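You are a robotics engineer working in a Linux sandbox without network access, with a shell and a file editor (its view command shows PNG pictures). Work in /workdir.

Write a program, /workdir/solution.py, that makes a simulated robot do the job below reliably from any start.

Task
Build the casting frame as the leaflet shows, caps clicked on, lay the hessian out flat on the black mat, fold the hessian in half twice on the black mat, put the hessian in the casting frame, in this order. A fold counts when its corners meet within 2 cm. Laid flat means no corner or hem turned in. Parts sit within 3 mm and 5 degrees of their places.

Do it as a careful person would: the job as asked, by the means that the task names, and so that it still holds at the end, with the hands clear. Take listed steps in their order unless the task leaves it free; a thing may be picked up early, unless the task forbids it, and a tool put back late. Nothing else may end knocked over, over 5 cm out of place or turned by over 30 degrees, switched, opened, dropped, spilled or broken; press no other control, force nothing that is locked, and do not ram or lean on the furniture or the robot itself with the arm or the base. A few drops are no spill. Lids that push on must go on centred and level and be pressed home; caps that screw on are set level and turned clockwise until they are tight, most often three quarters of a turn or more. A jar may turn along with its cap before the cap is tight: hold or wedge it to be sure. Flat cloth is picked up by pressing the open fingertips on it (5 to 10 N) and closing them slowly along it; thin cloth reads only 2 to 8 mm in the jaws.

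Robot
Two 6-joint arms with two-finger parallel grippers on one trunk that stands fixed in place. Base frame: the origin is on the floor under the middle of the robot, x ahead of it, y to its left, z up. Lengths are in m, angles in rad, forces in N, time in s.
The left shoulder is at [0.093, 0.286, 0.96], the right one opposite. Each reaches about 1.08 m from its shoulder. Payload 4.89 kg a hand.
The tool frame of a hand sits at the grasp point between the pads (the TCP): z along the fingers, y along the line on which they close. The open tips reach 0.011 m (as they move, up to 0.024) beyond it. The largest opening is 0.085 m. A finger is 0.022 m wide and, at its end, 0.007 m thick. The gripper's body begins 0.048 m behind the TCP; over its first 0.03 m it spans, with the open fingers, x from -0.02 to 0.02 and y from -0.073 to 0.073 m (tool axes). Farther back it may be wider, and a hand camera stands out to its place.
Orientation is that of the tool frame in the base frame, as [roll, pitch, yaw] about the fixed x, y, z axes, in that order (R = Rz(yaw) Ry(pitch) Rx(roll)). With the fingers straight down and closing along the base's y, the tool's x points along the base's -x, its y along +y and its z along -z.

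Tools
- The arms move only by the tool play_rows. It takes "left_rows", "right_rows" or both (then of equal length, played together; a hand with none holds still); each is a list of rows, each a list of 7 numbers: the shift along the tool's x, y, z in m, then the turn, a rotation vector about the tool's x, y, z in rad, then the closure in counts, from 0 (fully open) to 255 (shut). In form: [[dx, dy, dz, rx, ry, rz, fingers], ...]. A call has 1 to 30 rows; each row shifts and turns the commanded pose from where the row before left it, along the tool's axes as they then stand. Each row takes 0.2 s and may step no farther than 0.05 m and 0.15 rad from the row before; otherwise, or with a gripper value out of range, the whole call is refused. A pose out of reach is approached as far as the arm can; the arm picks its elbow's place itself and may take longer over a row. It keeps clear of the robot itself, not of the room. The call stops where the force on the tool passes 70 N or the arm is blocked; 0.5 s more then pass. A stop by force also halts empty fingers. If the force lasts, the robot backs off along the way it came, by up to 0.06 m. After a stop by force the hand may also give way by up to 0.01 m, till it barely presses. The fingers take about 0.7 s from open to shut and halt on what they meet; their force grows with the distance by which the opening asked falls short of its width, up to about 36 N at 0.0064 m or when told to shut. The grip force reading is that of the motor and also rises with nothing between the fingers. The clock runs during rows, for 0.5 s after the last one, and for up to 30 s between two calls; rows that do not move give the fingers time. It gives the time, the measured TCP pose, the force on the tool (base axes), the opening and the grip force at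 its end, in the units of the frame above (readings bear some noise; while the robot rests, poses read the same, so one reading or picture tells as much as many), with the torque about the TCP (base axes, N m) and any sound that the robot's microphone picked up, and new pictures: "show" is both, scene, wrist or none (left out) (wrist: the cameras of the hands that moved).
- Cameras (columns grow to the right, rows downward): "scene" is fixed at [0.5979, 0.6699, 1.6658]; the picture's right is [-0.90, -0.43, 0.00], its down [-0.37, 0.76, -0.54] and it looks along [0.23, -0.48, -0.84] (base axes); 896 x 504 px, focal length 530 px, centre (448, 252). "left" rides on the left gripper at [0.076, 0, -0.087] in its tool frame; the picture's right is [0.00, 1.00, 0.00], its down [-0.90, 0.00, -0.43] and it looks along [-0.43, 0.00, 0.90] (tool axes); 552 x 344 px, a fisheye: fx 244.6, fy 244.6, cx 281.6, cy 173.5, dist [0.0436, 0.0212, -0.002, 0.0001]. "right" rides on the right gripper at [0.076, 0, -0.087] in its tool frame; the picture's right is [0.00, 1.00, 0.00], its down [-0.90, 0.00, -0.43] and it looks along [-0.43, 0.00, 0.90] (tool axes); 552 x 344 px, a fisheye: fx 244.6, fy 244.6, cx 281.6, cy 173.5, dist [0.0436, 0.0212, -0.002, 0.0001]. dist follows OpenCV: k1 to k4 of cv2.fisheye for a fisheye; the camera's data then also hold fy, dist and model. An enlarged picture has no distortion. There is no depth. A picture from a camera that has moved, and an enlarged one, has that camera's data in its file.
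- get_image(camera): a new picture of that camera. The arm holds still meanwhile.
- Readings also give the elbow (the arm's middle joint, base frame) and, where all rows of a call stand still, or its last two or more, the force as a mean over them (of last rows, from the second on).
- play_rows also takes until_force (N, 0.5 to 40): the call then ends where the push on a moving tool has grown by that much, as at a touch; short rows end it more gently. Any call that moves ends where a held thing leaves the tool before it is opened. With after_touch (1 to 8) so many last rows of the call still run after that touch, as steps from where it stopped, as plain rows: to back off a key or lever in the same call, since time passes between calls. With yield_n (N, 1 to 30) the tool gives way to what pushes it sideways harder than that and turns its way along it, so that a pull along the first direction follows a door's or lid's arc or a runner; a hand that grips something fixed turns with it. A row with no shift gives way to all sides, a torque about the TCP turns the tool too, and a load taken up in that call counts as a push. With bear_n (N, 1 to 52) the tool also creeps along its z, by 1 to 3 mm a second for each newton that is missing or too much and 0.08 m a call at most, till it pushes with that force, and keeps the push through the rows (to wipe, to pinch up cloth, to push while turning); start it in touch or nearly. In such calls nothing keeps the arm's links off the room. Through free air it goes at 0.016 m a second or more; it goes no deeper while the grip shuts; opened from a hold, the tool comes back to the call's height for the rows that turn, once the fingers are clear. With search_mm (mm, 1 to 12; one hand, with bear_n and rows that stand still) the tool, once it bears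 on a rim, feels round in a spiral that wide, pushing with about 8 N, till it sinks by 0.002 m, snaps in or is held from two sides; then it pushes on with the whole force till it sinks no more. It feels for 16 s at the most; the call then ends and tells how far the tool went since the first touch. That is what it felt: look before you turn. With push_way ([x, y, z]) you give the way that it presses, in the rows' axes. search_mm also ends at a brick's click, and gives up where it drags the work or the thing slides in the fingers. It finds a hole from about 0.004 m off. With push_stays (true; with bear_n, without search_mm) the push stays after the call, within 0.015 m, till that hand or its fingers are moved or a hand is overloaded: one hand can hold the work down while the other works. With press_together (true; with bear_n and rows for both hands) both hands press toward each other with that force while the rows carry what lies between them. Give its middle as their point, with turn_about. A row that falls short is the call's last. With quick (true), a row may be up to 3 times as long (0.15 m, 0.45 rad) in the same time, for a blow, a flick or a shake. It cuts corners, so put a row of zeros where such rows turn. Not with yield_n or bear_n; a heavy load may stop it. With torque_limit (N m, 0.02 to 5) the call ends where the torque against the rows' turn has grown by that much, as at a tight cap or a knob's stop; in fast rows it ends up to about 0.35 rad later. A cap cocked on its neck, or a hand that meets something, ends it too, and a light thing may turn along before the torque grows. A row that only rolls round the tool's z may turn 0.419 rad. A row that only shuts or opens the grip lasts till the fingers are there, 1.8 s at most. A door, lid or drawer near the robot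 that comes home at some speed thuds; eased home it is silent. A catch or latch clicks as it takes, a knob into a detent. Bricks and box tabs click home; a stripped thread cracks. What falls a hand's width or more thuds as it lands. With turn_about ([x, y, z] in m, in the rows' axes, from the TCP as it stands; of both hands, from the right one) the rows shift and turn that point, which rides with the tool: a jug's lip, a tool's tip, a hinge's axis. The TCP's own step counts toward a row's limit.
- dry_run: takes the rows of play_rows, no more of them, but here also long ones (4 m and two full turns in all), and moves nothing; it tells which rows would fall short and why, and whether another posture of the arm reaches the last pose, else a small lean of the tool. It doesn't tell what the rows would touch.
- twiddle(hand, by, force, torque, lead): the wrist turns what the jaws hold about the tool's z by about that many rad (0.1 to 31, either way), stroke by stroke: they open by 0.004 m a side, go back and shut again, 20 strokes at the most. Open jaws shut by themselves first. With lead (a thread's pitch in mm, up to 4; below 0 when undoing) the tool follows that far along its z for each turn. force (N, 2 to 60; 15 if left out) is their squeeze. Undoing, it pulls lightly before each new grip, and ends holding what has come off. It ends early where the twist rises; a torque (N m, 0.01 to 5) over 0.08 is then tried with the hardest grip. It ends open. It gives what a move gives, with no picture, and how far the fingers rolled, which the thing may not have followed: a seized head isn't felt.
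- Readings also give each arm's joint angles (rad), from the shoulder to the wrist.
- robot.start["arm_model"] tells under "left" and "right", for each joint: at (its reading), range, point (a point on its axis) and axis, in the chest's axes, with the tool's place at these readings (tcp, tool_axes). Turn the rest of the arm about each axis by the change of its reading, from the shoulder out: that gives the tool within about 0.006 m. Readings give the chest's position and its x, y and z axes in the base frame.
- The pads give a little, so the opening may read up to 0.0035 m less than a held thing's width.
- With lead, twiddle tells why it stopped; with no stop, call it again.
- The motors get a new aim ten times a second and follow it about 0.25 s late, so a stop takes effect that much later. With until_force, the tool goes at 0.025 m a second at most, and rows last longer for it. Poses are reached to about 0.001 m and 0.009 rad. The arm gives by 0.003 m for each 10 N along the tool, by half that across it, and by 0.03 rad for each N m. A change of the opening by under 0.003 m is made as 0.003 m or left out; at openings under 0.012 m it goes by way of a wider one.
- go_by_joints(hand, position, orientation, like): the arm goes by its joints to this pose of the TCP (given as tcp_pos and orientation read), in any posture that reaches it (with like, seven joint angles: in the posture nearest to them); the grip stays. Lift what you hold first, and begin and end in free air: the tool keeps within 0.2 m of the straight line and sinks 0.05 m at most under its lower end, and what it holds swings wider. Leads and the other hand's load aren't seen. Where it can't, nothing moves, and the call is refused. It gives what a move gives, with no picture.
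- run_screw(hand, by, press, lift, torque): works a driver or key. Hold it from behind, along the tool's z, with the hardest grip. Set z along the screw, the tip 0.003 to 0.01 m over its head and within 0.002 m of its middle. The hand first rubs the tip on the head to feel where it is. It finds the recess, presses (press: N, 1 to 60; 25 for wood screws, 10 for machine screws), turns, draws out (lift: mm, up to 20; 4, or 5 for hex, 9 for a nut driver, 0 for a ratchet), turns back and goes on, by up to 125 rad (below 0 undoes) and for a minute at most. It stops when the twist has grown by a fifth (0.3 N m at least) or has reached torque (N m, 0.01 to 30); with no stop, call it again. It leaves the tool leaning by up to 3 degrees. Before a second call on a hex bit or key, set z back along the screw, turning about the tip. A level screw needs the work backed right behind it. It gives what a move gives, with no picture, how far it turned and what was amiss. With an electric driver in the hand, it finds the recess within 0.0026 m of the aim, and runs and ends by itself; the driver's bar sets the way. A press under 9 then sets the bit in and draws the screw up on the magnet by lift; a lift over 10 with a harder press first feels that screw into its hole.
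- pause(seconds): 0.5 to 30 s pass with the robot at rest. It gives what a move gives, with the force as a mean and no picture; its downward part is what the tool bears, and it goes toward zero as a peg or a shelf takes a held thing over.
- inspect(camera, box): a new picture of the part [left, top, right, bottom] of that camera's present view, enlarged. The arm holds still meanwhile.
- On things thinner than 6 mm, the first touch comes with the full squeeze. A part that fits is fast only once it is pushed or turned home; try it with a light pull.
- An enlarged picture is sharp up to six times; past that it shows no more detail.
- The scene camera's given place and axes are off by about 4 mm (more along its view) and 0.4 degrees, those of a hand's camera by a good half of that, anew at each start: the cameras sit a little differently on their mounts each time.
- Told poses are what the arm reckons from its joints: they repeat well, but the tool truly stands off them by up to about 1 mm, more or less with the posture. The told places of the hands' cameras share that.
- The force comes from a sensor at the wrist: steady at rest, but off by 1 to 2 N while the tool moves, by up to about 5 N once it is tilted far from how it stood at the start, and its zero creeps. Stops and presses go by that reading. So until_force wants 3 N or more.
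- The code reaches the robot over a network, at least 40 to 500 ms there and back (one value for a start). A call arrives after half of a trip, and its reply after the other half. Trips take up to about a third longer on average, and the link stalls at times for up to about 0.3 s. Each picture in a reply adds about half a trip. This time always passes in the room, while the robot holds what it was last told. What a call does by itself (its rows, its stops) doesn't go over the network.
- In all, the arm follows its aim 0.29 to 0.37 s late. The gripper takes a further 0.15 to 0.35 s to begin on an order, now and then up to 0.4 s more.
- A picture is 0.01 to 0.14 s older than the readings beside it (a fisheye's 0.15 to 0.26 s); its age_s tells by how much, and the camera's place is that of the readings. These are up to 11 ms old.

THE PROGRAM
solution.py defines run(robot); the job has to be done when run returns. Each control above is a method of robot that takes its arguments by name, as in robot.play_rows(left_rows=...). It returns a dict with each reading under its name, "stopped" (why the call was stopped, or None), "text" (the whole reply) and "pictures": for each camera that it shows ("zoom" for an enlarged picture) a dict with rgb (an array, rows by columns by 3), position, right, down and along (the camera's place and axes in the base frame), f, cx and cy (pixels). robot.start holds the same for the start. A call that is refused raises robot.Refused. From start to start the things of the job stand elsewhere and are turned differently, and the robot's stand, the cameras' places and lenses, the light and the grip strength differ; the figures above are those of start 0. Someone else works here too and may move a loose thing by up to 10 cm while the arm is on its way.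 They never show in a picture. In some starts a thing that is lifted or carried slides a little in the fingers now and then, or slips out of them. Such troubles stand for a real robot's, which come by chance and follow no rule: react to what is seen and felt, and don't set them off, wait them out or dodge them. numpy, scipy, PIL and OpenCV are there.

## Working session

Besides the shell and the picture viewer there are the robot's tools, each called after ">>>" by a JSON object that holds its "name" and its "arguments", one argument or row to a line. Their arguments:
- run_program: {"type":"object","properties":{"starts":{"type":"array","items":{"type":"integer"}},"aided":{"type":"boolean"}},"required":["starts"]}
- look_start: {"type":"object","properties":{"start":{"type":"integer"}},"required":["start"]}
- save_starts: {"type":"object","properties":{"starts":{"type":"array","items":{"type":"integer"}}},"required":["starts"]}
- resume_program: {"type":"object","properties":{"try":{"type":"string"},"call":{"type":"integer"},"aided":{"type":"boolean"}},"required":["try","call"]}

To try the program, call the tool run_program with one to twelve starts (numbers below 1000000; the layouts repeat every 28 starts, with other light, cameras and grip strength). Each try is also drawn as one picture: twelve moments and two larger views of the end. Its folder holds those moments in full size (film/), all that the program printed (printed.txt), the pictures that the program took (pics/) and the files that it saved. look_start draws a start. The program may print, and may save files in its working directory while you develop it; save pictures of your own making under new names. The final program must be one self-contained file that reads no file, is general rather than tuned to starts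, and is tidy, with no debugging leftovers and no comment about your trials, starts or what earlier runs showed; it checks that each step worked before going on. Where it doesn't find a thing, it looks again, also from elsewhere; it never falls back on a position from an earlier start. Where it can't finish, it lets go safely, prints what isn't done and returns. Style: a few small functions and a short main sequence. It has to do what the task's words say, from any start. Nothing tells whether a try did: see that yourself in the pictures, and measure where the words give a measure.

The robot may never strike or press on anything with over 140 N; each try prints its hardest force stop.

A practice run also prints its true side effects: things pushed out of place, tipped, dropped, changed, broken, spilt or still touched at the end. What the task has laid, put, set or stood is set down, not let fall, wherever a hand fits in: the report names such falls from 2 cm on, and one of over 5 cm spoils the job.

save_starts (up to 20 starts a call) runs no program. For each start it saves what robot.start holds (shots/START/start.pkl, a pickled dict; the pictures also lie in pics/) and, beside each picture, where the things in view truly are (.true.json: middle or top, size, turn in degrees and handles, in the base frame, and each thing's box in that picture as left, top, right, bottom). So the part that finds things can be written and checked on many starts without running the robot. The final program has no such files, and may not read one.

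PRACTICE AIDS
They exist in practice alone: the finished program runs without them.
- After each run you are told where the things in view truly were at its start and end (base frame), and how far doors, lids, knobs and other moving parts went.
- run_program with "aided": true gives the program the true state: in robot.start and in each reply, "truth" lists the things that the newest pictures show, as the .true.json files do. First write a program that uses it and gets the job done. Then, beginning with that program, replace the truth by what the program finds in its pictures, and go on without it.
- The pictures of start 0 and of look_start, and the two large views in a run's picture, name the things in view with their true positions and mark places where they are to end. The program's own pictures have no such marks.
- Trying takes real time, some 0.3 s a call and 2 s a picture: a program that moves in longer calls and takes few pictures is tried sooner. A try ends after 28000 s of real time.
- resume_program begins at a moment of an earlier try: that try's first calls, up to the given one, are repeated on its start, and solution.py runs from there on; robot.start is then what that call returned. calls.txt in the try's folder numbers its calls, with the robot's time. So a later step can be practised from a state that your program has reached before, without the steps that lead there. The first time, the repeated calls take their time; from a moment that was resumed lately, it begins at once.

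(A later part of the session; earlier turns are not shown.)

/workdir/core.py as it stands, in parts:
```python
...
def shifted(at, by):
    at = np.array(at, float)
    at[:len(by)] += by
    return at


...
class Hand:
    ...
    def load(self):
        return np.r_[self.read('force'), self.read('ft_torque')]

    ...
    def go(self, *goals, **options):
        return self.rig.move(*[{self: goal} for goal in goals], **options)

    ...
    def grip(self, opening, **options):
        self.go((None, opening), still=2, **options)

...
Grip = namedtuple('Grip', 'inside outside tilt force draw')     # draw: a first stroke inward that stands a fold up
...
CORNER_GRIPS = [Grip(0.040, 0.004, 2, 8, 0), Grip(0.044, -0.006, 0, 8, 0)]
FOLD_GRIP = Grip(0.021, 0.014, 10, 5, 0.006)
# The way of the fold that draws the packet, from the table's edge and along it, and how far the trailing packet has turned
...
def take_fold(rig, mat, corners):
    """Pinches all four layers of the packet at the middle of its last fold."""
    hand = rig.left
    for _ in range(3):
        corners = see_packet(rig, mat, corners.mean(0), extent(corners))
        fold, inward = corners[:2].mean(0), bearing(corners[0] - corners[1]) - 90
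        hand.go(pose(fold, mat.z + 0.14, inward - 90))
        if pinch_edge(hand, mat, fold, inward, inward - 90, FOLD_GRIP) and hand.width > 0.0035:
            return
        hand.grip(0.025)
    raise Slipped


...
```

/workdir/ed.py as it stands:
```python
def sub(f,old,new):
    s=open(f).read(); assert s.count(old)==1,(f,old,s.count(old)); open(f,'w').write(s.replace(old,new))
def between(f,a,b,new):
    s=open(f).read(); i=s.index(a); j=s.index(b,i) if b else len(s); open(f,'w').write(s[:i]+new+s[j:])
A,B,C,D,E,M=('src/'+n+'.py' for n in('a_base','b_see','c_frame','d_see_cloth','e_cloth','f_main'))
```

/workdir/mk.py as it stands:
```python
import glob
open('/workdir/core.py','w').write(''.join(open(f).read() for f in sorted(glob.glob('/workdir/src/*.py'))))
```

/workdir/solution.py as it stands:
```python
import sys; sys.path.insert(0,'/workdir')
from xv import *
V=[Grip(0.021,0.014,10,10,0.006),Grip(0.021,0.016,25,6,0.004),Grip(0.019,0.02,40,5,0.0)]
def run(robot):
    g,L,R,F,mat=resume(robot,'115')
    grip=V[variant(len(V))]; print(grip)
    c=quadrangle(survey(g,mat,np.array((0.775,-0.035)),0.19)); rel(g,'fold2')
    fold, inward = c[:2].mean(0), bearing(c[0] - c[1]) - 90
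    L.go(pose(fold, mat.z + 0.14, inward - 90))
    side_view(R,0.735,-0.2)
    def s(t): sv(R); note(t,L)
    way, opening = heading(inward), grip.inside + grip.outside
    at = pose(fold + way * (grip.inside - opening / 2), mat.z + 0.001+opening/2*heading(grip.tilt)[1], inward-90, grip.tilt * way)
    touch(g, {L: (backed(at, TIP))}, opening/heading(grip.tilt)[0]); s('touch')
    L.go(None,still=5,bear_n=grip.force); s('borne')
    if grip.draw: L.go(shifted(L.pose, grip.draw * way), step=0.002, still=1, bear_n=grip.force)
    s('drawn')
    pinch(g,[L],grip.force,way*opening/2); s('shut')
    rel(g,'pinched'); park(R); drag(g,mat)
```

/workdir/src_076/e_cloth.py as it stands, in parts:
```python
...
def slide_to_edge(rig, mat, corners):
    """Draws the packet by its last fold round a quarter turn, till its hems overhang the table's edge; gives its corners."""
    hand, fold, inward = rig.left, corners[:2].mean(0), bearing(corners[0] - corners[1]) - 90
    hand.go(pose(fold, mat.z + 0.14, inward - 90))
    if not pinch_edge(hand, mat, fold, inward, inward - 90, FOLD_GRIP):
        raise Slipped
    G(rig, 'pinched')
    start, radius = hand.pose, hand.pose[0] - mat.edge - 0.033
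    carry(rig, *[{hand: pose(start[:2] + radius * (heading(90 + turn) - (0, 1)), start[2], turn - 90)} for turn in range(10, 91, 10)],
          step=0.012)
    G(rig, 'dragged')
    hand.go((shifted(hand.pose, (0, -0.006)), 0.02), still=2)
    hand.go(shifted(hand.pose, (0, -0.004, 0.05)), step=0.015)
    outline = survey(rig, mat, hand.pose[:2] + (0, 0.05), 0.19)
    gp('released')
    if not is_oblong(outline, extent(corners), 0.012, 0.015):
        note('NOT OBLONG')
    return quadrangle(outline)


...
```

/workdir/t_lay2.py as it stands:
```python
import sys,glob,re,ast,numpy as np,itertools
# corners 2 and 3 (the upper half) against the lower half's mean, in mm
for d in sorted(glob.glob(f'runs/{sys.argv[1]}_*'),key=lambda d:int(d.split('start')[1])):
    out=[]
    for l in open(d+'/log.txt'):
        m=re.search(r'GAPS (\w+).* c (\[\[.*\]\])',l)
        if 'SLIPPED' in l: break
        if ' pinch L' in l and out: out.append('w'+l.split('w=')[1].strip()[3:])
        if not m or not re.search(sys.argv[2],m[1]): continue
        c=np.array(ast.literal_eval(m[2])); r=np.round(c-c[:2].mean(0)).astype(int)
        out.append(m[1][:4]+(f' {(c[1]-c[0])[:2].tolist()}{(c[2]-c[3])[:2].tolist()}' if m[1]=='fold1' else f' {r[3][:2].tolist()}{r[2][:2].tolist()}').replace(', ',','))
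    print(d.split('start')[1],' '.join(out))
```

```bash
cd /workdir; cat sm.py; for r in 120 121 122; do grep -h "touch\|borne\|drawn\|shut" runs/${r}_start116/log.txt | cut -c1-140; done; cat > svv.py <<'EOF'
import sys,pickle,cv2,numpy as np
rows=[]
for r in sys.argv[1].split(','):
    ims=[]
    for k in sys.argv[2].split(','):
        import glob
        p=pickle.load(open(glob.glob(f'runs/{r}_start*/p{int(k):03d}.pkl')[0],'rb'))
        ims.append(cv2.resize(p['rgb'][::-1,::-1,::-1],(400,200)))
    rows.append(np.hstack(ims))
cv2.imwrite('v/a.jpg',np.vstack(rows))
EOF
ls runs/120_start116/*.pkl; python3 svv.py 120,121,122 3,4,5,6
```

```text
import sys,pickle,cv2,numpy as np,glob
# sm.py cols width run:pic ...
cols,w=int(sys.argv[1]),int(sys.argv[2]); ims=[]
for a in sys.argv[3:]:
    r,n=a.split(':'); d=glob.glob(f'runs/{r}*')[0] if '_' not in r else glob.glob('runs/'+r.replace('_','_start'))[0]
    p=pickle.load(open(f'{d}/p{int(n):03d}.pkl','rb')); im=p['rgb'][...,::-1]; im=cv2.resize(im,(w,w)) if im.shape[0]==im.shape[1] else cv2.resize(im,(w,int(w*im.shape[0]/im.shape[1])))
    im=np.pad(im,((0,w-im.shape[0]),(0,0),(0,0))).copy(); cv2.putText(im,a,(4,14),0,0.5,(0,255,255),1); ims.append(im)
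while len(ims)%cols: ims.append(ims[0]*0)
cv2.imwrite('v/a.jpg',np.vstack([np.hstack(ims[i:i+cols]) for i in range(0,len(ims),cols)]),[1,88])
[9 p3 13s] touch L[ 0.7131 -0.0356  0.7749][-88.2  10.    0.2] F[0.4, 0.2, 0.6] T[-0.03, 0.06, -0.01] w=0.0351
[11 p4 18s] borne L[ 0.7138 -0.0347  0.7687][-88.2   9.8   0.2] F[-1.7, 1.1, 9.7] T[0.01, 0.16, 0.01] w=0.0351
[13 p5 22s] drawn L[ 0.7186 -0.035   0.7687][-87.9   9.4   0.5] F[-6.7, 0.9, 8.5] T[-0.04, 0.29, -0.04] w=0.0359
[16 p6 37s] shut L[ 0.7374 -0.0342  0.77  ][-88.1   9.9   0.2] F[-1.0, 0.2, 1.4] T[-0.05, -0.04, -0.01] w=0.002
[9 p3 12s] touch L[ 0.7059 -0.0358  0.7734][-88.3  25.    0.9] F[0.5, 0.4, 2.0] T[-0.07, 0.03, -0.01] w=0.041
[11 p4 16s] borne L[ 0.7061 -0.0358  0.7734][-88.4  24.9   0.8] F[-2.2, 0.6, 5.4] T[-0.07, 0.14, -0.02] w=0.0413
[13 p5 20s] drawn L[ 0.7095 -0.0357  0.7735][-88.5  24.9   0.8] F[-3.3, 0.4, 3.9] T[-0.1, 0.08, -0.03] w=0.0417
[16 p6 34s] shut L[ 0.7308 -0.0353  0.7727][-88.3  25.1   0.9] F[-0.2, 0.7, 1.0] T[-0.09, -0.02, -0.03] w=0.002
[9 p3 11s] touch L[ 0.6978 -0.0361  0.778 ][-88.2  39.7   1.2] F[-0.6, 0.7, 1.2] T[-0.07, -0.02, -0.06] w=0.0511
[11 p4 13s] borne L[ 0.6982 -0.036   0.778 ][-88.2  39.6   1.2] F[-2.6, -0.1, 3.2] T[-0.1, 0.09, -0.05] w=0.0515
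[12 p5 13s] drawn L[ 0.6982 -0.036   0.778 ][-88.2  39.6   1.2] F[-2.6, -0.1, 3.2] T[-0.1, 0.09, -0.05] w=0.0515
[15 p6 23s] shut L[ 0.7196 -0.0357  0.7796][-88.1  40.    1.1] F[-1.1, 0.9, 0.1] T[-0.09, -0.13, -0.07] w=0.002
runs/120_start116/p001.pkl
runs/120_start116/p002.pkl
runs/120_start116/p003.pkl
runs/120_start116/p004.pkl
runs/120_start116/p005.pkl
runs/120_start116/p006.pkl
runs/120_start116/p007.pkl
runs/120_start116/p008.pkl
runs/120_start116/p009.pkl
runs/120_start116/p010.pkl
```

View /workdir/v/a.jpg

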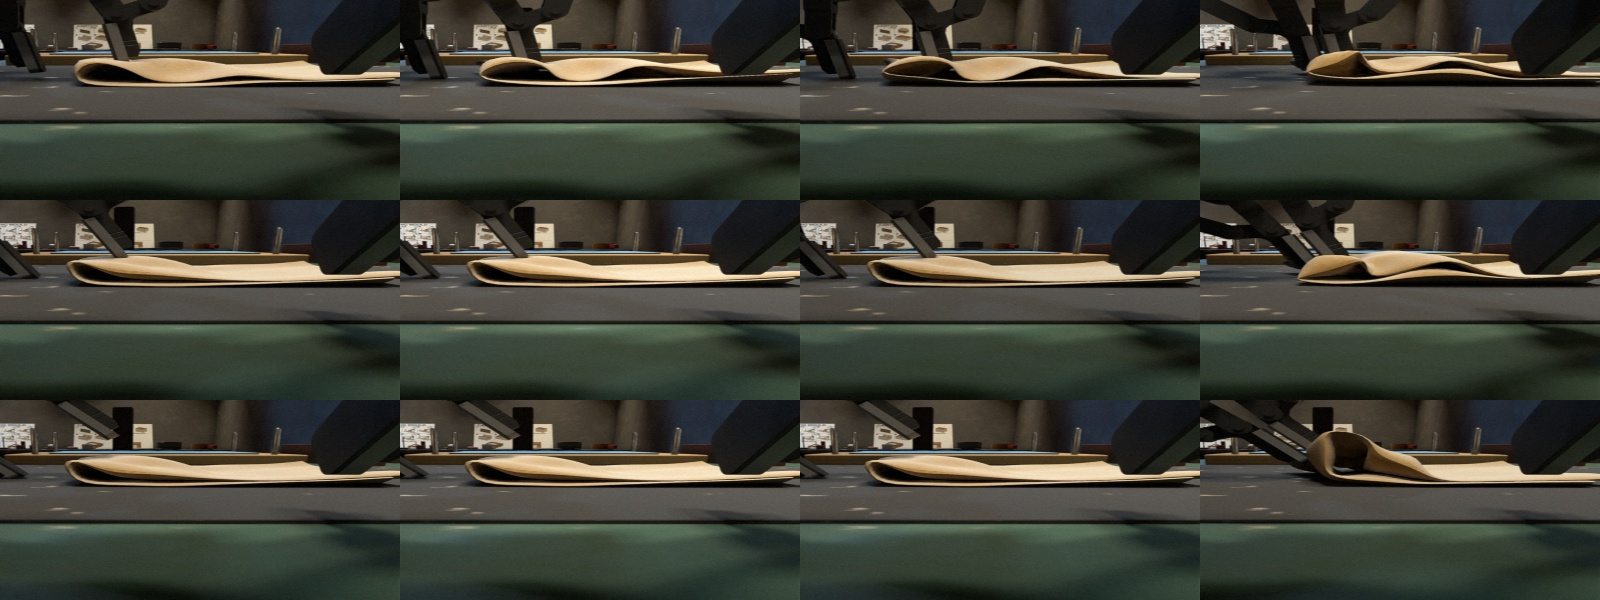

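```bash
cd /workdir; python3 t_lay2.py 115 'fold2|pinched|released|gripped|frame' | cut -c1-260; for d in runs/0[6-9]*_start* runs/1[01]*_start*; do n=$(grep -c "SLIPPED lay" $d/log.txt 2>/dev/null); m=$(grep -c "leaves\|left the tool\|slipped out\|LOST" $d/log.txt 2>/dev/null); l=$(grep -c "GAPS lay" $d/log.txt 2>/dev/null); f=$(grep -c "GAPS flat" $d/log.txt 2>/dev/null); if [ "$l" -gt 0 ] 2>/dev/null; then echo -n "$(basename $d | sed s/_start/_/):$l/$n/$m/$f "; fi; done; echo; grep -h "\* {" runs/115_start112/log.txt | cut -c1-250
```

```text
106 fold [4,5][4,4] w044 pinc [9,5][8,4] rele [-6,2][-8,-2] grip [-4,2][-4,-2] fram [3,2][4,0]
111 fold [3,4][-2,4] w049 pinc [6,4][1,6] rele [-3,4][-5,-2] grip [-3,2][-4,-2] fram [4,4][4,-2]
112 
114 fold [5,6][-1,4] w04 pinc [6,6][0,6] rele [-8,1][-8,-6] grip [-4,2][-4,-6] fram [4,4][6,-4]
116 fold [5,6][2,4] w02 w023 w02
117 fold [7,1][5,-4] w053 pinc [12,2][11,-3] rele [-3,4][1,2] grip [-1,4][2,2] fram [6,4][10,2]
118 fold [7,2][4,2] w059 pinc [12,2][10,2] rele [0,5][0,2] grip [0,6][0,2] fram [6,6][8,3]
119 fold [2,3][0,5] w052 pinc [6,4][4,6] rele [-3,3][-6,1] grip [0,2][-4,0] fram [5,4][5,0]
085_74:6/0/1/0 086_74:15/1/0/0 087_84:15/4/2/0 087_85:15/6/2/0 087_86:15/2/2/0 087_87:16/2/2/1 087_88:16/6/3/1 087_89:15/2/2/0 088_90:1/1/1/1 088_91:3/0/0/1 088_92:5/0/0/1 088_93:13/2/2/1 088_94:13/0/1/1 088_95:4/2/0/0 090_100:6/0/1/2 090_101:1/0/1/1 090_102:1/0/1/1 090_103:1/0/0/1 090_104:1/0/1/1 090_105:1/0/0/1 090_106:1/0/1/1 090_107:1/0/2/1 093_100:1/0/1/1 093_101:1/0/1/1 093_104:1/0/1/1 093_108:1/0/0/1 093_109:1/0/2/1 093_110:1/0/2/1 093_111:1/0/2/1 093_98:1/0/5/1 098_100:1/0/1/1 098_101:1/0/0/1 098_104:1/0/2/1 098_106:1/0/1/1 098_109:1/0/1/1 098_110:1/0/1/1 098_111:1/0/0/1 098_112:1/0/2/1 100_106:1/0/1/1 100_111:1/0/1/1 100_112:1/0/1/1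 100_113:1/0/2/1 100_114:11/0/4/3 100_115:1/0/2/1 100_116:14/0/1/3 100_117:20/3/1/2 100_118:20/2/1/2 100_119:13/3/4/1 115_106:1/0/1/1 115_111:1/0/1/1 115_112:4/1/1/0 115_114:1/0/1/1 115_116:1/0/1/1 115_117:1/0/2/1 115_118:1/0/0/1 115_119:1/0/0/1 
[35 p10 130s]    * {'stopped': 'stopped in row 9 (right hand): the held thing left the tool; the commanded pose is now the measured one'}
```

```bash
cd /workdir; cat src/d_see_cloth.py; cat dev.py; cat drv_cloth1.py drv_once.py
```

```text
# ---------------------------------------------------------------- finding the mat and the hessian

HESSIAN = np.array([0.276, 0.254])
MAT = np.array([0.32, 0.37, 0.002])
Mat = namedtuple('Mat', 'near y z edge')            # x of its near side, y of its middle, its top, x of the table's edge


def runs_of(flags, along):
    """The stretches of a line over which flags hold, as (from, to)."""
    ends = np.flatnonzero(np.diff(np.r_[0, flags, 0])).reshape(-1, 2)
    return [(along[a], along[b - 1]) for a, b in ends if b - a > 8]


def see_mat(picture, z):
    """The black mat and the table's edge, told by the green of the table; or None."""
    grid = plane_grid(on_plane(picture, (276, 200), z), 0.26, z, 0.001)
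    redness, blueness, _ = cv2.split(sample(picture, shades(picture), grid))
    green = (redness + blueness < -0.18) & (2 * redness - blueness < 0.55)
    strips = runs_of(green[:, 160:360].mean(1) > 0.5, grid[:, 0, 0])
    if not strips:
        return None
    edge, near = strips[0]
    beside = (grid[:, 0, 0] > near + 0.01) & (grid[:, 0, 0] < near + 0.15)
    for right, left in runs_of(green[beside].mean(0) < 0.5, grid[0, :, 1]):
        if abs(left - right - MAT[1]) < 0.02:
            return Mat(near, (left + right) / 2, z, edge)
    return None


def colour_cast(picture, mat):
    """What the light and the camera add to all shades, told by the grey along the mat's near side."""
    points = [[(mat.near + 0.01, mat.y + y, mat.z) for y in np.linspace(-0.17, 0.17, 60)]]
    return np.nanmedian(sample(picture, shades(picture), points), (0, 1)) * (1, 1, 0)


def see_hessian(picture, low, high, z):
    """The hessian's outline within a box, anticlockwise with a point every mm; or None."""
    grid = plane_grid(np.add(low, high) / 2, np.subtract(high, low).max() / 2, z, 0.0007)
    image = np.nan_to_num(sample(picture, shades(picture), grid) - picture['cast'])
    redness, blueness, light = cv2.split(image)
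    inside = np.all((grid[..., :2] > low) & (grid[..., :2] < high), -1)
    cloth = blobs(cv2.erode(np.uint8(inside & (blueness < -0.27) & (redness > 0.07)), disc(9)), 1500)
    if sum(map(cv2.contourArea, cloth)) < 8000:
        return None
    seeds = np.int32(cv2.erode(np.uint8((blueness > -0.14) | (redness < -0.08)), disc(5)) | ~inside)
    cv2.fillPoly(seeds, cloth, 2)
    regions = cv2.watershed(np.uint8(np.clip(np.dstack([light * 45, 128 + 120 * image[..., :2]]), 0, 255)), seeds)
    pixels = blobs(cv2.morphologyEx(np.uint8(regions != 1), cv2.MORPH_OPEN, disc(3)))[0]
    outline = gaussian_filter1d(grid[pixels[:, 1], pixels[:, 0], :2], 1.5, axis=0, mode='wrap')
    way = np.r_[0, np.cumsum(apart(outline[1:], outline[:-1]))]
    return np.array([np.interp(np.arange(0, way[-1], 0.001), way, part) for part in outline.T]).T


def sharp_corners(outline):
    """The outline's corners, as (index, bearing into the cloth, angle)."""
    def arms(reach):
        ahead, behind = (np.roll(outline, k, 0) - outline for k in (-reach, reach))
        return bearing(ahead.T), (bearing(behind.T) - bearing(ahead.T)) % 360
    (_, close), (ahead, wide) = arms(10), arms(25)
    tips = (close == minimum_filter1d(close, 41, mode='wrap')) & (wide < 150)
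    return [(i, ahead[i] + wide[i] / 2, wide[i]) for i in np.flatnonzero(tips)]


def quadrangle(outline):
    """Where the four sides' lines meet: near left, near right, far right, far left."""
    centre, _, turn = cv2.minAreaRect(np.float32(outline))
    lines = []
    for facing in nearest(turn, 0, 90) + np.array([90, 180, 270, 0]):
        out, along = (outline - centre) @ heading(facing), (outline - centre) @ heading(facing + 90)
        side = outline[(out > 0) & (np.abs(along) < 0.75 * along.max())]
        dx, dy, x, y = cv2.fitLine(np.float32(side * 1000), cv2.DIST_L1, 0, 0.01, 0.01).ravel()
        lines.append(np.cross((x / 1000, y / 1000, 1), (dx, dy, 0)))
    meets = np.cross(lines, np.roll(lines, -1, 0))
    return meets[:, :2] / meets[:, 2:]


def extent(corners):
    """A quadrangle's length away from the robot and its width."""
    return apart(corners, np.roll(corners, 1, 0)).reshape(2, 2).mean(0)


def is_oblong(outline, size, slack, rounding):
    """Whether an outline fills an oblong of a size, right into its corners."""
    corners = quadrangle(outline)
    filled = cv2.contourArea(np.float32(outline)) / cv2.contourArea(np.float32(corners))
    blunt = apart(outline[:, None], corners).min(0).max()
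    misfit = np.abs(np.sort(extent(corners)) - np.sort(size)).max()
    note('oblong', corners, extent(corners), filled, blunt, misfit)
    return misfit < slack and blunt < rounding and abs(filled - 1) < 0.04
"""development hooks: logging, saving of pictures, truth"""
import sys,pickle,time,os
sys.path.insert(0,'/workdir')
import numpy as np, core
from core import *
np.set_printoptions(precision=4,suppress=True,linewidth=200)
T0=time.time()
class D: n=0; calls=0; truth=None; rig=None; log=open('log.txt','w'); quiet=()
def fmt(a):
    if isinstance(a,Hand): return f"{a.name[0].upper()}{np.round(a.pose[:3],4)}{np.round(a.pose[3:],1)} F{a.read('force')} T{a.read('ft_torque')} w={a.width}"
    if isinstance(a,(float,np.floating)): return '%.4f'%a
    return str(a).replace('\n','')
def note(*a):
    s=f'[{D.calls} p{D.n} {time.time()-T0:.0f}s] '+' '.join(map(fmt,a)); D.log.write(s+'\n'); D.log.flush()
core.note=note
class Spy:
    def __init__(s,r): s.r=r; s.start=r.start; s.Refused=r.Refused
    def __getattr__(s,k):
        f=getattr(s.r,k)
        def call(**kw):
            rep=f(**kw); D.calls+=1
            if rep.get('truth'): D.truth=rep['truth']
            if k in('inspect','get_image'):
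                D.n+=1; p=dict(list(rep['pictures'].values())[0]); p['truth']=rep.get('truth'); p['cam']=kw['camera']
                if D.rig: p['read']={k:v for k,v in D.rig.state.items() if k not in('pictures','text','arm_model','truth')}; p['cast']=getattr(D.rig,kw['camera']).cast if kw['camera']!='scene' else None; p['err']=getattr(D.rig,kw['camera']).mount_error.copy() if kw['camera']!='scene' else None
                pickle.dump(p,open('p%03d.pkl'%D.n,'wb'))
            else:
                ex={a:v for a,v in rep.items() if 'joints allow' not in a and not a.startswith(('stops so','stopped in','left_','right_','chest','time_s','text','pictures','truth')) and v is not None and 'as much as was asked' not in str(v)}
                if ex: note('   *',str(ex)[:300])
            return rep
        return call
def rig_for(robot):
    D.rig=Rig(Spy(robot)); return D.rig
def truth(name): return [t for t in D.truth or [] if t['name']==name]
def scene(rig,P=(0.785,-0.015,0.78),r=100):
    if not hasattr(D,'sc'): D.sc=rig.robot.r.get_image(camera='scene')['pictures']['scene']; D.calls+=1
    u,v=project(D.sc,P); return rig.robot.inspect(camera='scene',box=[int(b) for b in (max(0,u-r),max(0,v-r),min(895,u+r),min(503,v+r))])
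core.truth=truth
def diag_truth():
    t=truth('hessian')
    if not t: return None
    c=np.array(t[0]['own_corners']); return np.linalg.norm(c[0]-c[2])-np.linalg.norm(c[1]-c[3])
core.diag_truth=diag_truth
def gp(tag):
    t=truth('hessian')
    if t:
        c=np.array(t[0]['own_corners'])
        note('GAPS',tag,' '.join(f'{i}{j}:{int(1000*np.linalg.norm(c[i]-c[j]))}' for i,j in itertools.combinations(range(4),2) if np.linalg.norm(c[i]-c[j])<0.08),'c',np.round(c*1000).astype(int).tolist(),t[0]['lies_open'],t[0]['top_z'])
core.gp=gp
def G(g,t): g.robot.get_image(camera='scene'); gp(t)
core.G=G
core.rig_for=rig_for
def save_state(rig,F,mat): pickle.dump((tuple(F),tuple(mat),(rig.left.mount_error,rig.left.cast,rig.right.cast)),open('state.pk','wb'))
core.save_state=save_state
import sys; sys.path.insert(0,'/workdir')
import dev, core
core.build_frame=lambda *a:None
whole=core.fold_into_frame
def once(*a):
    core.TRIES=1; whole(*a)
core.fold_into_frame=once
def run(robot):
    core.run(robot)
import sys; sys.path.insert(0,'/workdir')
import dev, core
whole=core.fold_into_frame
def once(*a):
    core.TRIES=1; whole(*a)
core.fold_into_frame=once
def run(robot):
    core.run(robot)
```

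```bash
cd /workdir; python3 - <<'EOF'
from ed import *
sub(E,"FOLD_GRIP = Grip(0.021, 0.014, 10, 5, 0.006)","FOLD_GRIP = Grip(0.023, 0.017, 18, 8, 0.005)")
sub(E,"""    if grip.draw:
        hand.go(shifted(hand.pose, grip.draw * way), step=0.002, still=1, bear_n=grip.force)
""","""    if grip.draw:
        hand.go(None, still=5, bear_n=grip.force)
        hand.go(shifted(hand.pose, grip.draw * way), step=0.002, still=1, bear_n=grip.force)
""")
sub(E,"""Pinches all four layers of the packet at the middle of its last fold.""","""Pinches the packet round the middle of its last fold.""")
sub(E,"inward - 90, FOLD_GRIP) and hand.width > 0.0035:","inward - 90, FOLD_GRIP):")
EOF
python3 mk.py; cat > drv_once.py <<'EOF'
import sys; sys.path.insert(0,'/workdir')
import dev, core
whole=core.fold_into_frame; lay=core.lay_out
def once(*a):
    core.TRIES=1; whole(*a)
def lay2(*a):
    core.TRIES=2; return lay(*a)
core.fold_into_frame=once; core.lay_out=lay2
def run(robot):
    core.run(robot)
EOF
cp drv_once.py solution.py
```

```text
(no output)
```

>>> {"name": "run_program", "arguments": {
  "starts": [120,121,122,123,124,125,126,127],
  "aided": true
}}

```text
start 120: the program ran to its end; ended at 857 s after 492 calls; force stops 0; side effects: none; picture: runs/123_start120/film.png
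truly, at the start (base frame, m): long fence middle [0.953, 0.33, 0.758], turned -88.0 degrees; short fence middle [0.985, 0.023, 0.758], turned -88.0 degrees; long fence middle [1.026, 0.291, 0.758], turned -91.0 degrees; short fence middle [1.03, 0.02, 0.758], turned -90.0 degrees; pin cap middle [0.656, 0.474, 0.749], turned -30.0 degrees; pin cap middle [0.733, 0.471, 0.749], turned -27.0 degrees; pin cap middle [0.806, 0.451, 0.749], turned 3.0 degrees; pin cap middle [0.921, 0.483, 0.749], turned -10.0 degrees; hessian middle [0.782, -0.016, 0.759], its own corners [[0.764, 0.093, 0.743], [0.796, -0.004, 0.743], [0.867, -0.114, 0.743], [0.679, -0.031, 0.743]], 35% lying open; black mat top [0.785, -0.015, 0.742], turned -90.0 degrees; casting frame top [0.77, 0.305, 0.761], turned -90.0 degrees; red peg middle [0.79, -0.26, 0.748], turned -95.0 degrees; yellow peg middle [0.85, -0.26, 0.748], turned -86.0 degrees
truly, at the end (base frame, m): long fence middle [0.771, 0.211, 0.776], turned 0.0 degrees; short fence middle [0.661, 0.306, 0.776], turned -90.0 degrees; long fence middle [0.771, 0.399, 0.776], turned 0.0 degrees; short fence middle [0.879, 0.305, 0.776], turned -90.0 degrees; pin cap middle [0.878, 0.212, 0.803], turned -29.0 degrees; pin cap middle [0.878, 0.398, 0.803], turned -26.0 degrees; pin cap middle [0.662, 0.212, 0.803], turned 14.0 degrees; pin cap middle [0.662, 0.398, 0.803], turned -11.0 degrees; hessian middle [0.768, 0.308, 0.765], its own corners [[0.704, 0.368, 0.763], [0.705, 0.371, 0.762], [0.705, 0.359, 0.774], [0.708, 0.372, 0.774]], 27% lying open; black mat top [0.785, -0.015, 0.742], turned -90.0 degrees; casting frame top [0.77, 0.305, 0.761], turned -90.0 degrees; red peg middle [0.79, -0.26, 0.748], turned -95.0 degrees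; yellow peg middle [0.85, -0.26, 0.748], turned -86.0 degrees; grey t-shirt middle [0.894, -0.53, 0.742], its own corners (two of the hem, then the upper outer ends) [[0.634, -0.712, 0.742], [0.634, -0.348, 0.743], [1.021, -0.255, 0.743], [1.021, -0.805, 0.743]], the middle of its top edge [1.118, -0.53, 0.742], 100% lying open

start 121: the program ran to its end; ended at 993 s after 454 calls; force stops 0; side effects: none; picture: runs/123_start121/film.png
truly, at the start (base frame, m): long fence middle [0.958, 0.301, 0.758], turned -90.0 degrees; short fence middle [0.987, 0.039, 0.758], turned -95.0 degrees; long fence middle [0.993, 0.302, 0.758], turned -90.0 degrees; short fence middle [1.03, 0.02, 0.758], turned -90.0 degrees; pin cap middle [0.662, 0.451, 0.749], turned 19.0 degrees; pin cap middle [0.716, 0.491, 0.749], turned 28.0 degrees; pin cap middle [0.801, 0.481, 0.749], turned -32.0 degrees; pin cap middle [0.843, 0.459, 0.749], turned 21.0 degrees; hessian middle [0.782, -0.016, 0.759], its own corners [[0.764, 0.093, 0.743], [0.796, -0.004, 0.743], [0.867, -0.114, 0.743], [0.679, -0.031, 0.743]], 35% lying open; black mat top [0.785, -0.015, 0.742], turned -90.0 degrees; casting frame top [0.77, 0.305, 0.761], turned -90.0 degrees; red peg middle [0.79, -0.26, 0.748], turned -95.0 degrees
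truly, at the end (base frame, m): long fence middle [0.77, 0.212, 0.776], turned 0.0 degrees; short fence middle [0.661, 0.305, 0.776], turned -90.0 degrees; long fence middle [0.769, 0.398, 0.776], turned 0.0 degrees; short fence middle [0.879, 0.305, 0.776], turned -90.0 degrees; pin cap middle [0.878, 0.212, 0.803], turned 22.0 degrees; pin cap middle [0.878, 0.398, 0.803], turned 26.0 degrees; pin cap middle [0.662, 0.212, 0.803], turned -30.0 degrees; pin cap middle [0.662, 0.398, 0.803], turned 23.0 degrees; hessian middle [0.626, -0.174, 0.745], its own corners [[0.581, -0.1, 0.74], [0.583, -0.103, 0.738], [0.549, -0.137, 0.731], [0.567, -0.104, 0.749]], 29% lying open; black mat top [0.785, -0.015, 0.742], turned -90.0 degrees; casting frame top [0.77, 0.305, 0.761], turned -90.0 degrees; red peg middle [0.79, -0.26, 0.748], turned -95.0 degrees; yellow peg middle [0.85, -0.26, 0.748], turned -86.0 degrees; grey t-shirt middle [0.894, -0.53, 0.742], its own corners (two of the hem, then the upper outer ends) [[0.634, -0.712, 0.742], [0.634, -0.348, 0.743], [1.021, -0.255, 0.743], [1.021, -0.805, 0.743]], the middle of its top edge [1.118, -0.53, 0.742], 100% lying open
Not done: lay out and fold the hessian and put it in the frame (the hessian kept slipping).

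start 122: the program ran to its end; ended at 849 s after 472 calls; force stops 0; side effects: none; picture: runs/123_start122/film.png
truly, at the start (base frame, m): long fence middle [0.953, 0.342, 0.758], turned -88.0 degrees; short fence middle [0.98, 0.02, 0.758], turned -90.0 degrees; long fence middle [1.017, 0.282, 0.758], turned -96.0 degrees; short fence middle [1.03, 0.02, 0.758], turned -90.0 degrees; pin cap middle [0.634, 0.468, 0.749], turned 38.0 degrees; pin cap middle [0.753, 0.497, 0.749], turned 8.0 degrees; pin cap middle [0.811, 0.475, 0.749], turned 1.0 degrees; pin cap middle [0.893, 0.449, 0.749], turned -10.0 degrees; hessian middle [0.782, -0.016, 0.759], its own corners [[0.764, 0.093, 0.743], [0.796, -0.004, 0.743], [0.867, -0.114, 0.743], [0.679, -0.031, 0.743]], 35% lying open; black mat top [0.785, -0.015, 0.742], turned -90.0 degrees; casting frame top [0.77, 0.305, 0.761], turned -90.0 degrees; red peg middle [0.79, -0.26, 0.748], turned -95.0 degrees; yellow peg middle [0.85, -0.26, 0.748], turned -86.0 degrees
truly, at the end (base frame, m): long fence middle [0.771, 0.211, 0.776], turned 0.0 degrees; short fence middle [0.661, 0.306, 0.776], turned -90.0 degrees; long fence middle [0.771, 0.399, 0.776], turned 0.0 degrees; short fence middle [0.879, 0.305, 0.776], turned -90.0 degrees; pin cap middle [0.878, 0.212, 0.803], turned 38.0 degrees; pin cap middle [0.878, 0.398, 0.803], turned 9.0 degrees; pin cap middle [0.662, 0.212, 0.803], turned 1.0 degrees; pin cap middle [0.662, 0.398, 0.803], turned -11.0 degrees; hessian middle [0.774, 0.306, 0.765], its own corners [[0.712, 0.371, 0.764], [0.714, 0.37, 0.762], [0.715, 0.368, 0.775], [0.716, 0.374, 0.773]], 26% lying open; black mat top [0.785, -0.015, 0.742], turned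 -90.0 degrees; casting frame top [0.77, 0.305, 0.761], turned -90.0 degrees; red peg middle [0.79, -0.26, 0.748], turned -95.0 degrees; yellow peg middle [0.85, -0.26, 0.748], turned -86.0 degrees; grey t-shirt middle [0.894, -0.53, 0.742], its own corners (two of the hem, then the upper outer ends) [[0.634, -0.712, 0.742], [0.634, -0.348, 0.743], [1.021, -0.255, 0.743], [1.021, -0.805, 0.743]], the middle of its top edge [1.118, -0.53, 0.742], 100% lying open

start 123: the program ran to its end; ended at 998 s after 454 calls; force stops 0; side effects: none; picture: runs/123_start123/film.png
truly, at the start (base frame, m): long fence middle [0.939, 0.339, 0.758], turned -89.0 degrees; short fence middle [0.977, 0.027, 0.758], turned -90.0 degrees; long fence middle [1.011, 0.31, 0.758], turned -96.0 degrees; short fence middle [1.012, 0.051, 0.758], turned -90.0 degrees; pin cap middle [0.71, 0.507, 0.749], turned -17.0 degrees; pin cap middle [0.674, 0.468, 0.749], turned -26.0 degrees; pin cap middle [0.76, 0.472, 0.749], turned 24.0 degrees; pin cap middle [0.869, 0.5, 0.749], turned 18.0 degrees; hessian middle [0.782, -0.016, 0.759], its own corners [[0.764, 0.093, 0.743], [0.796, -0.004, 0.743], [0.867, -0.114, 0.743], [0.679, -0.031, 0.743]], 35% lying open; black mat top [0.785, -0.015, 0.742], turned -90.0 degrees; casting frame top [0.77, 0.305, 0.761], turned -90.0 degrees; red peg middle [0.79, -0.26, 0.748], turned -95.0 degrees
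truly, at the end (base frame, m): long fence middle [0.77, 0.211, 0.776], turned 0.0 degrees; short fence middle [0.661, 0.305, 0.776], turned -90.0 degrees; long fence middle [0.77, 0.399, 0.776], turned 0.0 degrees; short fence middle [0.879, 0.306, 0.776], turned -90.0 degrees; pin cap middle [0.878, 0.398, 0.803], turned -18.0 degrees; pin cap middle [0.878, 0.212, 0.803], turned -25.0 degrees; pin cap middle [0.662, 0.212, 0.803], turned 23.0 degrees; pin cap middle [0.662, 0.398, 0.803], turned 22.0 degrees; hessian middle [0.771, 0.306, 0.765], its own corners [[0.711, 0.372, 0.763], [0.71, 0.368, 0.762], [0.713, 0.367, 0.776], [0.713, 0.373, 0.774]], 26% lying open; black mat top [0.785, -0.015, 0.742], turned -90.0 degrees; casting frame top [0.77, 0.305, 0.761], turned -90.0 degrees; red peg middle [0.79, -0.26, 0.748], turned -95.0 degrees; yellow peg middle [0.85, -0.26, 0.748], turned -86.0 degrees; grey t-shirt middle [0.894, -0.53, 0.742], its own corners (two of the hem, then the upper outer ends) [[0.634, -0.712, 0.742], [0.634, -0.348, 0.743], [1.021, -0.255, 0.743], [1.021, -0.805, 0.743]], the middle of its top edge [1.118, -0.53, 0.742], 100% lying open

start 124: the program ran to its end; ended at 939 s after 471 calls; force stops 0; side effects: none; picture: runs/123_start124/film.png
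truly, at the start (base frame, m): long fence middle [0.939, 0.346, 0.758], turned -89.0 degrees; short fence middle [0.985, 0.018, 0.758], turned -95.0 degrees; long fence middle [1.008, 0.295, 0.758], turned -93.0 degrees; short fence middle [1.032, 0.027, 0.758], turned -90.0 degrees; pin cap middle [0.633, 0.465, 0.749], turned 22.0 degrees; pin cap middle [0.685, 0.471, 0.749], turned 23.0 degrees; pin cap middle [0.752, 0.497, 0.749], turned -32.0 degrees; pin cap middle [0.793, 0.481, 0.749], turned 14.0 degrees; hessian middle [0.782, -0.016, 0.759], its own corners [[0.764, 0.093, 0.743], [0.796, -0.004, 0.743], [0.867, -0.114, 0.743], [0.679, -0.031, 0.743]], 35% lying open; black mat top [0.785, -0.015, 0.742], turned -90.0 degrees; casting frame top [0.77, 0.305, 0.761], turned -90.0 degrees; red peg middle [0.79, -0.26, 0.748], turned -95.0 degrees; yellow peg middle [0.85, -0.26, 0.748], turned -86.0 degrees
truly, at the end (base frame, m): long fence middle [0.771, 0.211, 0.776], turned 0.0 degrees; short fence middle [0.661, 0.304, 0.776], turned -90.0 degrees; long fence middle [0.77, 0.398, 0.776], turned 0.0 degrees; short fence middle [0.879, 0.304, 0.776], turned -90.0 degrees; pin cap middle [0.878, 0.212, 0.803], turned 23.0 degrees; pin cap middle [0.878, 0.398, 0.803], turned 23.0 degrees; pin cap middle [0.662, 0.212, 0.803], turned -34.0 degrees; pin cap middle [0.662, 0.398, 0.803], turned 15.0 degrees; hessian middle [0.764, 0.306, 0.765], its own corners [[0.702, 0.368, 0.764], [0.704, 0.365, 0.762], [0.724, 0.362, 0.767], [0.7, 0.367, 0.774]], 27% lying open; black mat top [0.785, -0.015, 0.742], turned -90.0 degrees; casting frame top [0.77, 0.305, 0.761], turned -90.0 degrees; red peg middle [0.79, -0.26, 0.748], turned -95.0 degrees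; yellow peg middle [0.85, -0.26, 0.748], turned -86.0 degrees; grey t-shirt middle [0.894, -0.53, 0.742], its own corners (two of the hem, then the upper outer ends) [[0.634, -0.712, 0.742], [0.634, -0.348, 0.743], [1.021, -0.255, 0.743], [1.021, -0.805, 0.743]], the middle of its top edge [1.118, -0.53, 0.742], 100% lying open

start 125: the program ran to its end; ended at 747 s after 421 calls; force stops 0; side effects: none; picture: runs/123_start125/film.png
truly, at the start (base frame, m): long fence middle [0.953, 0.307, 0.758], turned -92.0 degrees; short fence middle [0.992, 0.048, 0.758], turned -92.0 degrees; long fence middle [1.035, 0.297, 0.758], turned -90.0 degrees; short fence middle [1.031, 0.048, 0.758], turned -90.0 degrees; pin cap middle [0.64, 0.452, 0.749], turned 11.0 degrees; pin cap middle [0.809, 0.508, 0.749], turned 4.0 degrees; pin cap middle [0.789, 0.464, 0.749], turned -32.0 degrees; pin cap middle [0.95, 0.473, 0.749], turned -7.0 degrees; hessian middle [0.782, -0.016, 0.759], its own corners [[0.764, 0.093, 0.743], [0.796, -0.004, 0.743], [0.867, -0.114, 0.743], [0.679, -0.031, 0.743]], 35% lying open; black mat top [0.785, -0.015, 0.742], turned -90.0 degrees; casting frame top [0.77, 0.305, 0.761], turned -90.0 degrees; red peg middle [0.79, -0.26, 0.748], turned -95.0 degrees
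truly, at the end (base frame, m): long fence middle [0.77, 0.211, 0.776], turned 0.0 degrees; short fence middle [0.661, 0.305, 0.776], turned -90.0 degrees; long fence middle [0.769, 0.398, 0.776], turned 0.0 degrees; short fence middle [0.943, 0.254, 0.759], turned -94.0 degrees; pin cap middle [0.64, 0.452, 0.749], turned 11.0 degrees; pin cap middle [0.809, 0.508, 0.749], turned 4.0 degrees; pin cap middle [0.789, 0.464, 0.749], turned -32.0 degrees; pin cap middle [0.95, 0.473, 0.749], turned -7.0 degrees; hessian middle [0.782, -0.016, 0.759], its own corners [[0.764, 0.093, 0.743], [0.796, -0.004, 0.743], [0.867, -0.114, 0.743], [0.679, -0.031, 0.743]], 35% lying open; black mat top [0.785, -0.015, 0.742], turned -90.0 degrees; casting frame top [0.77, 0.305, 0.761], turned -90.0 degrees; red peg middle [0.79, -0.26, 0.748], turned -95.0 degrees; yellow peg middle [0.85, -0.26, 0.748], turned -86.0 degrees; grey t-shirt middle [0.894, -0.53, 0.742], its own corners (two of the hem, then the upper outer ends) [[0.634, -0.712, 0.742], [0.634, -0.348, 0.743], [1.021, -0.255, 0.743], [1.021, -0.805, 0.743]], the middle of its top edge [1.118, -0.53, 0.742], 100% lying open
Not done: build the casting frame; lay out and fold the hessian and put it in the frame (a short fence is jammed on its pins).

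start 126: the program ran to its end; ended at 1065 s after 508 calls; force stops 0; side effects: none; picture: runs/123_start126/film.png
truly, at the start (base frame, m): long fence middle [0.951, 0.282, 0.759], turned -91.0 degrees; short fence middle [0.987, 0.015, 0.758], turned -85.0 degrees; long fence middle [0.991, 0.344, 0.758], turned -92.0 degrees; short fence middle [1.03, 0.02, 0.758], turned -90.0 degrees; pin cap middle [0.68, 0.445, 0.749], turned 0.0 degrees; pin cap middle [0.754, 0.458, 0.749], turned 27.0 degrees; pin cap middle [0.757, 0.508, 0.749], turned -36.0 degrees; pin cap middle [0.845, 0.449, 0.749], turned -5.0 degrees; hessian middle [0.782, -0.016, 0.759], its own corners [[0.764, 0.093, 0.743], [0.796, -0.004, 0.743], [0.867, -0.114, 0.743], [0.679, -0.031, 0.743]], 35% lying open; black mat top [0.785, -0.015, 0.742], turned -90.0 degrees; casting frame top [0.77, 0.305, 0.761], turned -90.0 degrees; red peg middle [0.79, -0.26, 0.748], turned -95.0 degrees
truly, at the end (base frame, m): long fence middle [0.771, 0.211, 0.776], turned 0.0 degrees; short fence middle [0.662, 0.306, 0.776], turned -90.0 degrees; long fence middle [0.77, 0.399, 0.776], turned 0.0 degrees; short fence middle [0.879, 0.306, 0.776], turned -90.0 degrees; pin cap middle [0.878, 0.212, 0.803], turned -18.0 degrees; pin cap middle [0.878, 0.398, 0.803], turned 25.0 degrees; pin cap middle [0.662, 0.212, 0.803], turned -34.0 degrees; pin cap middle [0.662, 0.398, 0.803], turned -7.0 degrees; hessian middle [0.775, 0.304, 0.765], its own corners [[0.716, 0.371, 0.766], [0.713, 0.366, 0.765], [0.719, 0.366, 0.774], [0.72, 0.373, 0.771]], 27% lying open; black mat top [0.785, -0.015, 0.742], turned -90.0 degrees; casting frame top [0.77, 0.305, 0.761], turned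 -90.0 degrees; red peg middle [0.79, -0.26, 0.748], turned -95.0 degrees; yellow peg middle [0.85, -0.26, 0.748], turned -86.0 degrees; grey t-shirt middle [0.894, -0.53, 0.742], its own corners (two of the hem, then the upper outer ends) [[0.634, -0.712, 0.742], [0.634, -0.348, 0.743], [1.021, -0.255, 0.743], [1.021, -0.805, 0.743]], the middle of its top edge [1.118, -0.53, 0.742], 100% lying open

start 127: the program ran to its end; ended at 827 s after 465 calls; force stops 0; side effects: none; picture: runs/123_start127/film.png
truly, at the start (base frame, m): long fence middle [0.933, 0.284, 0.759], turned -87.0 degrees; short fence middle [0.988, 0.039, 0.758], turned -91.0 degrees; long fence middle [1.007, 0.314, 0.758], turned -94.0 degrees; short fence middle [1.03, 0.029, 0.758], turned -91.0 degrees; pin cap middle [0.76, 0.505, 0.749], turned 25.0 degrees; pin cap middle [0.758, 0.463, 0.749], turned 3.0 degrees; pin cap middle [0.816, 0.489, 0.749], turned -3.0 degrees; pin cap middle [0.963, 0.45, 0.749], turned 29.0 degrees; hessian middle [0.782, -0.016, 0.759], its own corners [[0.764, 0.093, 0.743], [0.796, -0.004, 0.743], [0.867, -0.114, 0.743], [0.679, -0.031, 0.743]], 35% lying open; black mat top [0.785, -0.015, 0.742], turned -90.0 degrees; casting frame top [0.77, 0.305, 0.761], turned -90.0 degrees; red peg middle [0.79, -0.26, 0.748], turned -95.0 degrees; yellow peg middle [0.85, -0.26, 0.748], turned -86.0 degrees
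truly, at the end (base frame, m): long fence middle [0.771, 0.212, 0.776], turned 0.0 degrees; short fence middle [0.661, 0.306, 0.776], turned -90.0 degrees; long fence middle [0.77, 0.399, 0.776], turned 0.0 degrees; short fence middle [0.879, 0.306, 0.776], turned -90.0 degrees; pin cap middle [0.878, 0.398, 0.803], turned 25.0 degrees; pin cap middle [0.878, 0.212, 0.803], turned 3.0 degrees; pin cap middle [0.662, 0.212, 0.803], turned -4.0 degrees; pin cap middle [0.662, 0.398, 0.803], turned 28.0 degrees; hessian middle [0.774, 0.306, 0.765], its own corners [[0.712, 0.371, 0.764], [0.712, 0.369, 0.762], [0.716, 0.368, 0.777], [0.716, 0.373, 0.772]], 26% lying open; black mat top [0.785, -0.015, 0.742], turned -90.0 degrees; casting frame top [0.77, 0.305, 0.761], turned -90.0 degrees; red peg middle [0.79, -0.26, 0.748], turned -95.0 degrees; yellow peg middle [0.85, -0.26, 0.748], turned -86.0 degrees; grey t-shirt middle [0.894, -0.53, 0.742], its own corners (two of the hem, then the upper outer ends) [[0.634, -0.712, 0.742], [0.634, -0.348, 0.743], [1.021, -0.255, 0.743], [1.021, -0.805, 0.743]], the middle of its top edge [1.118, -0.53, 0.742], 100% lying open
```

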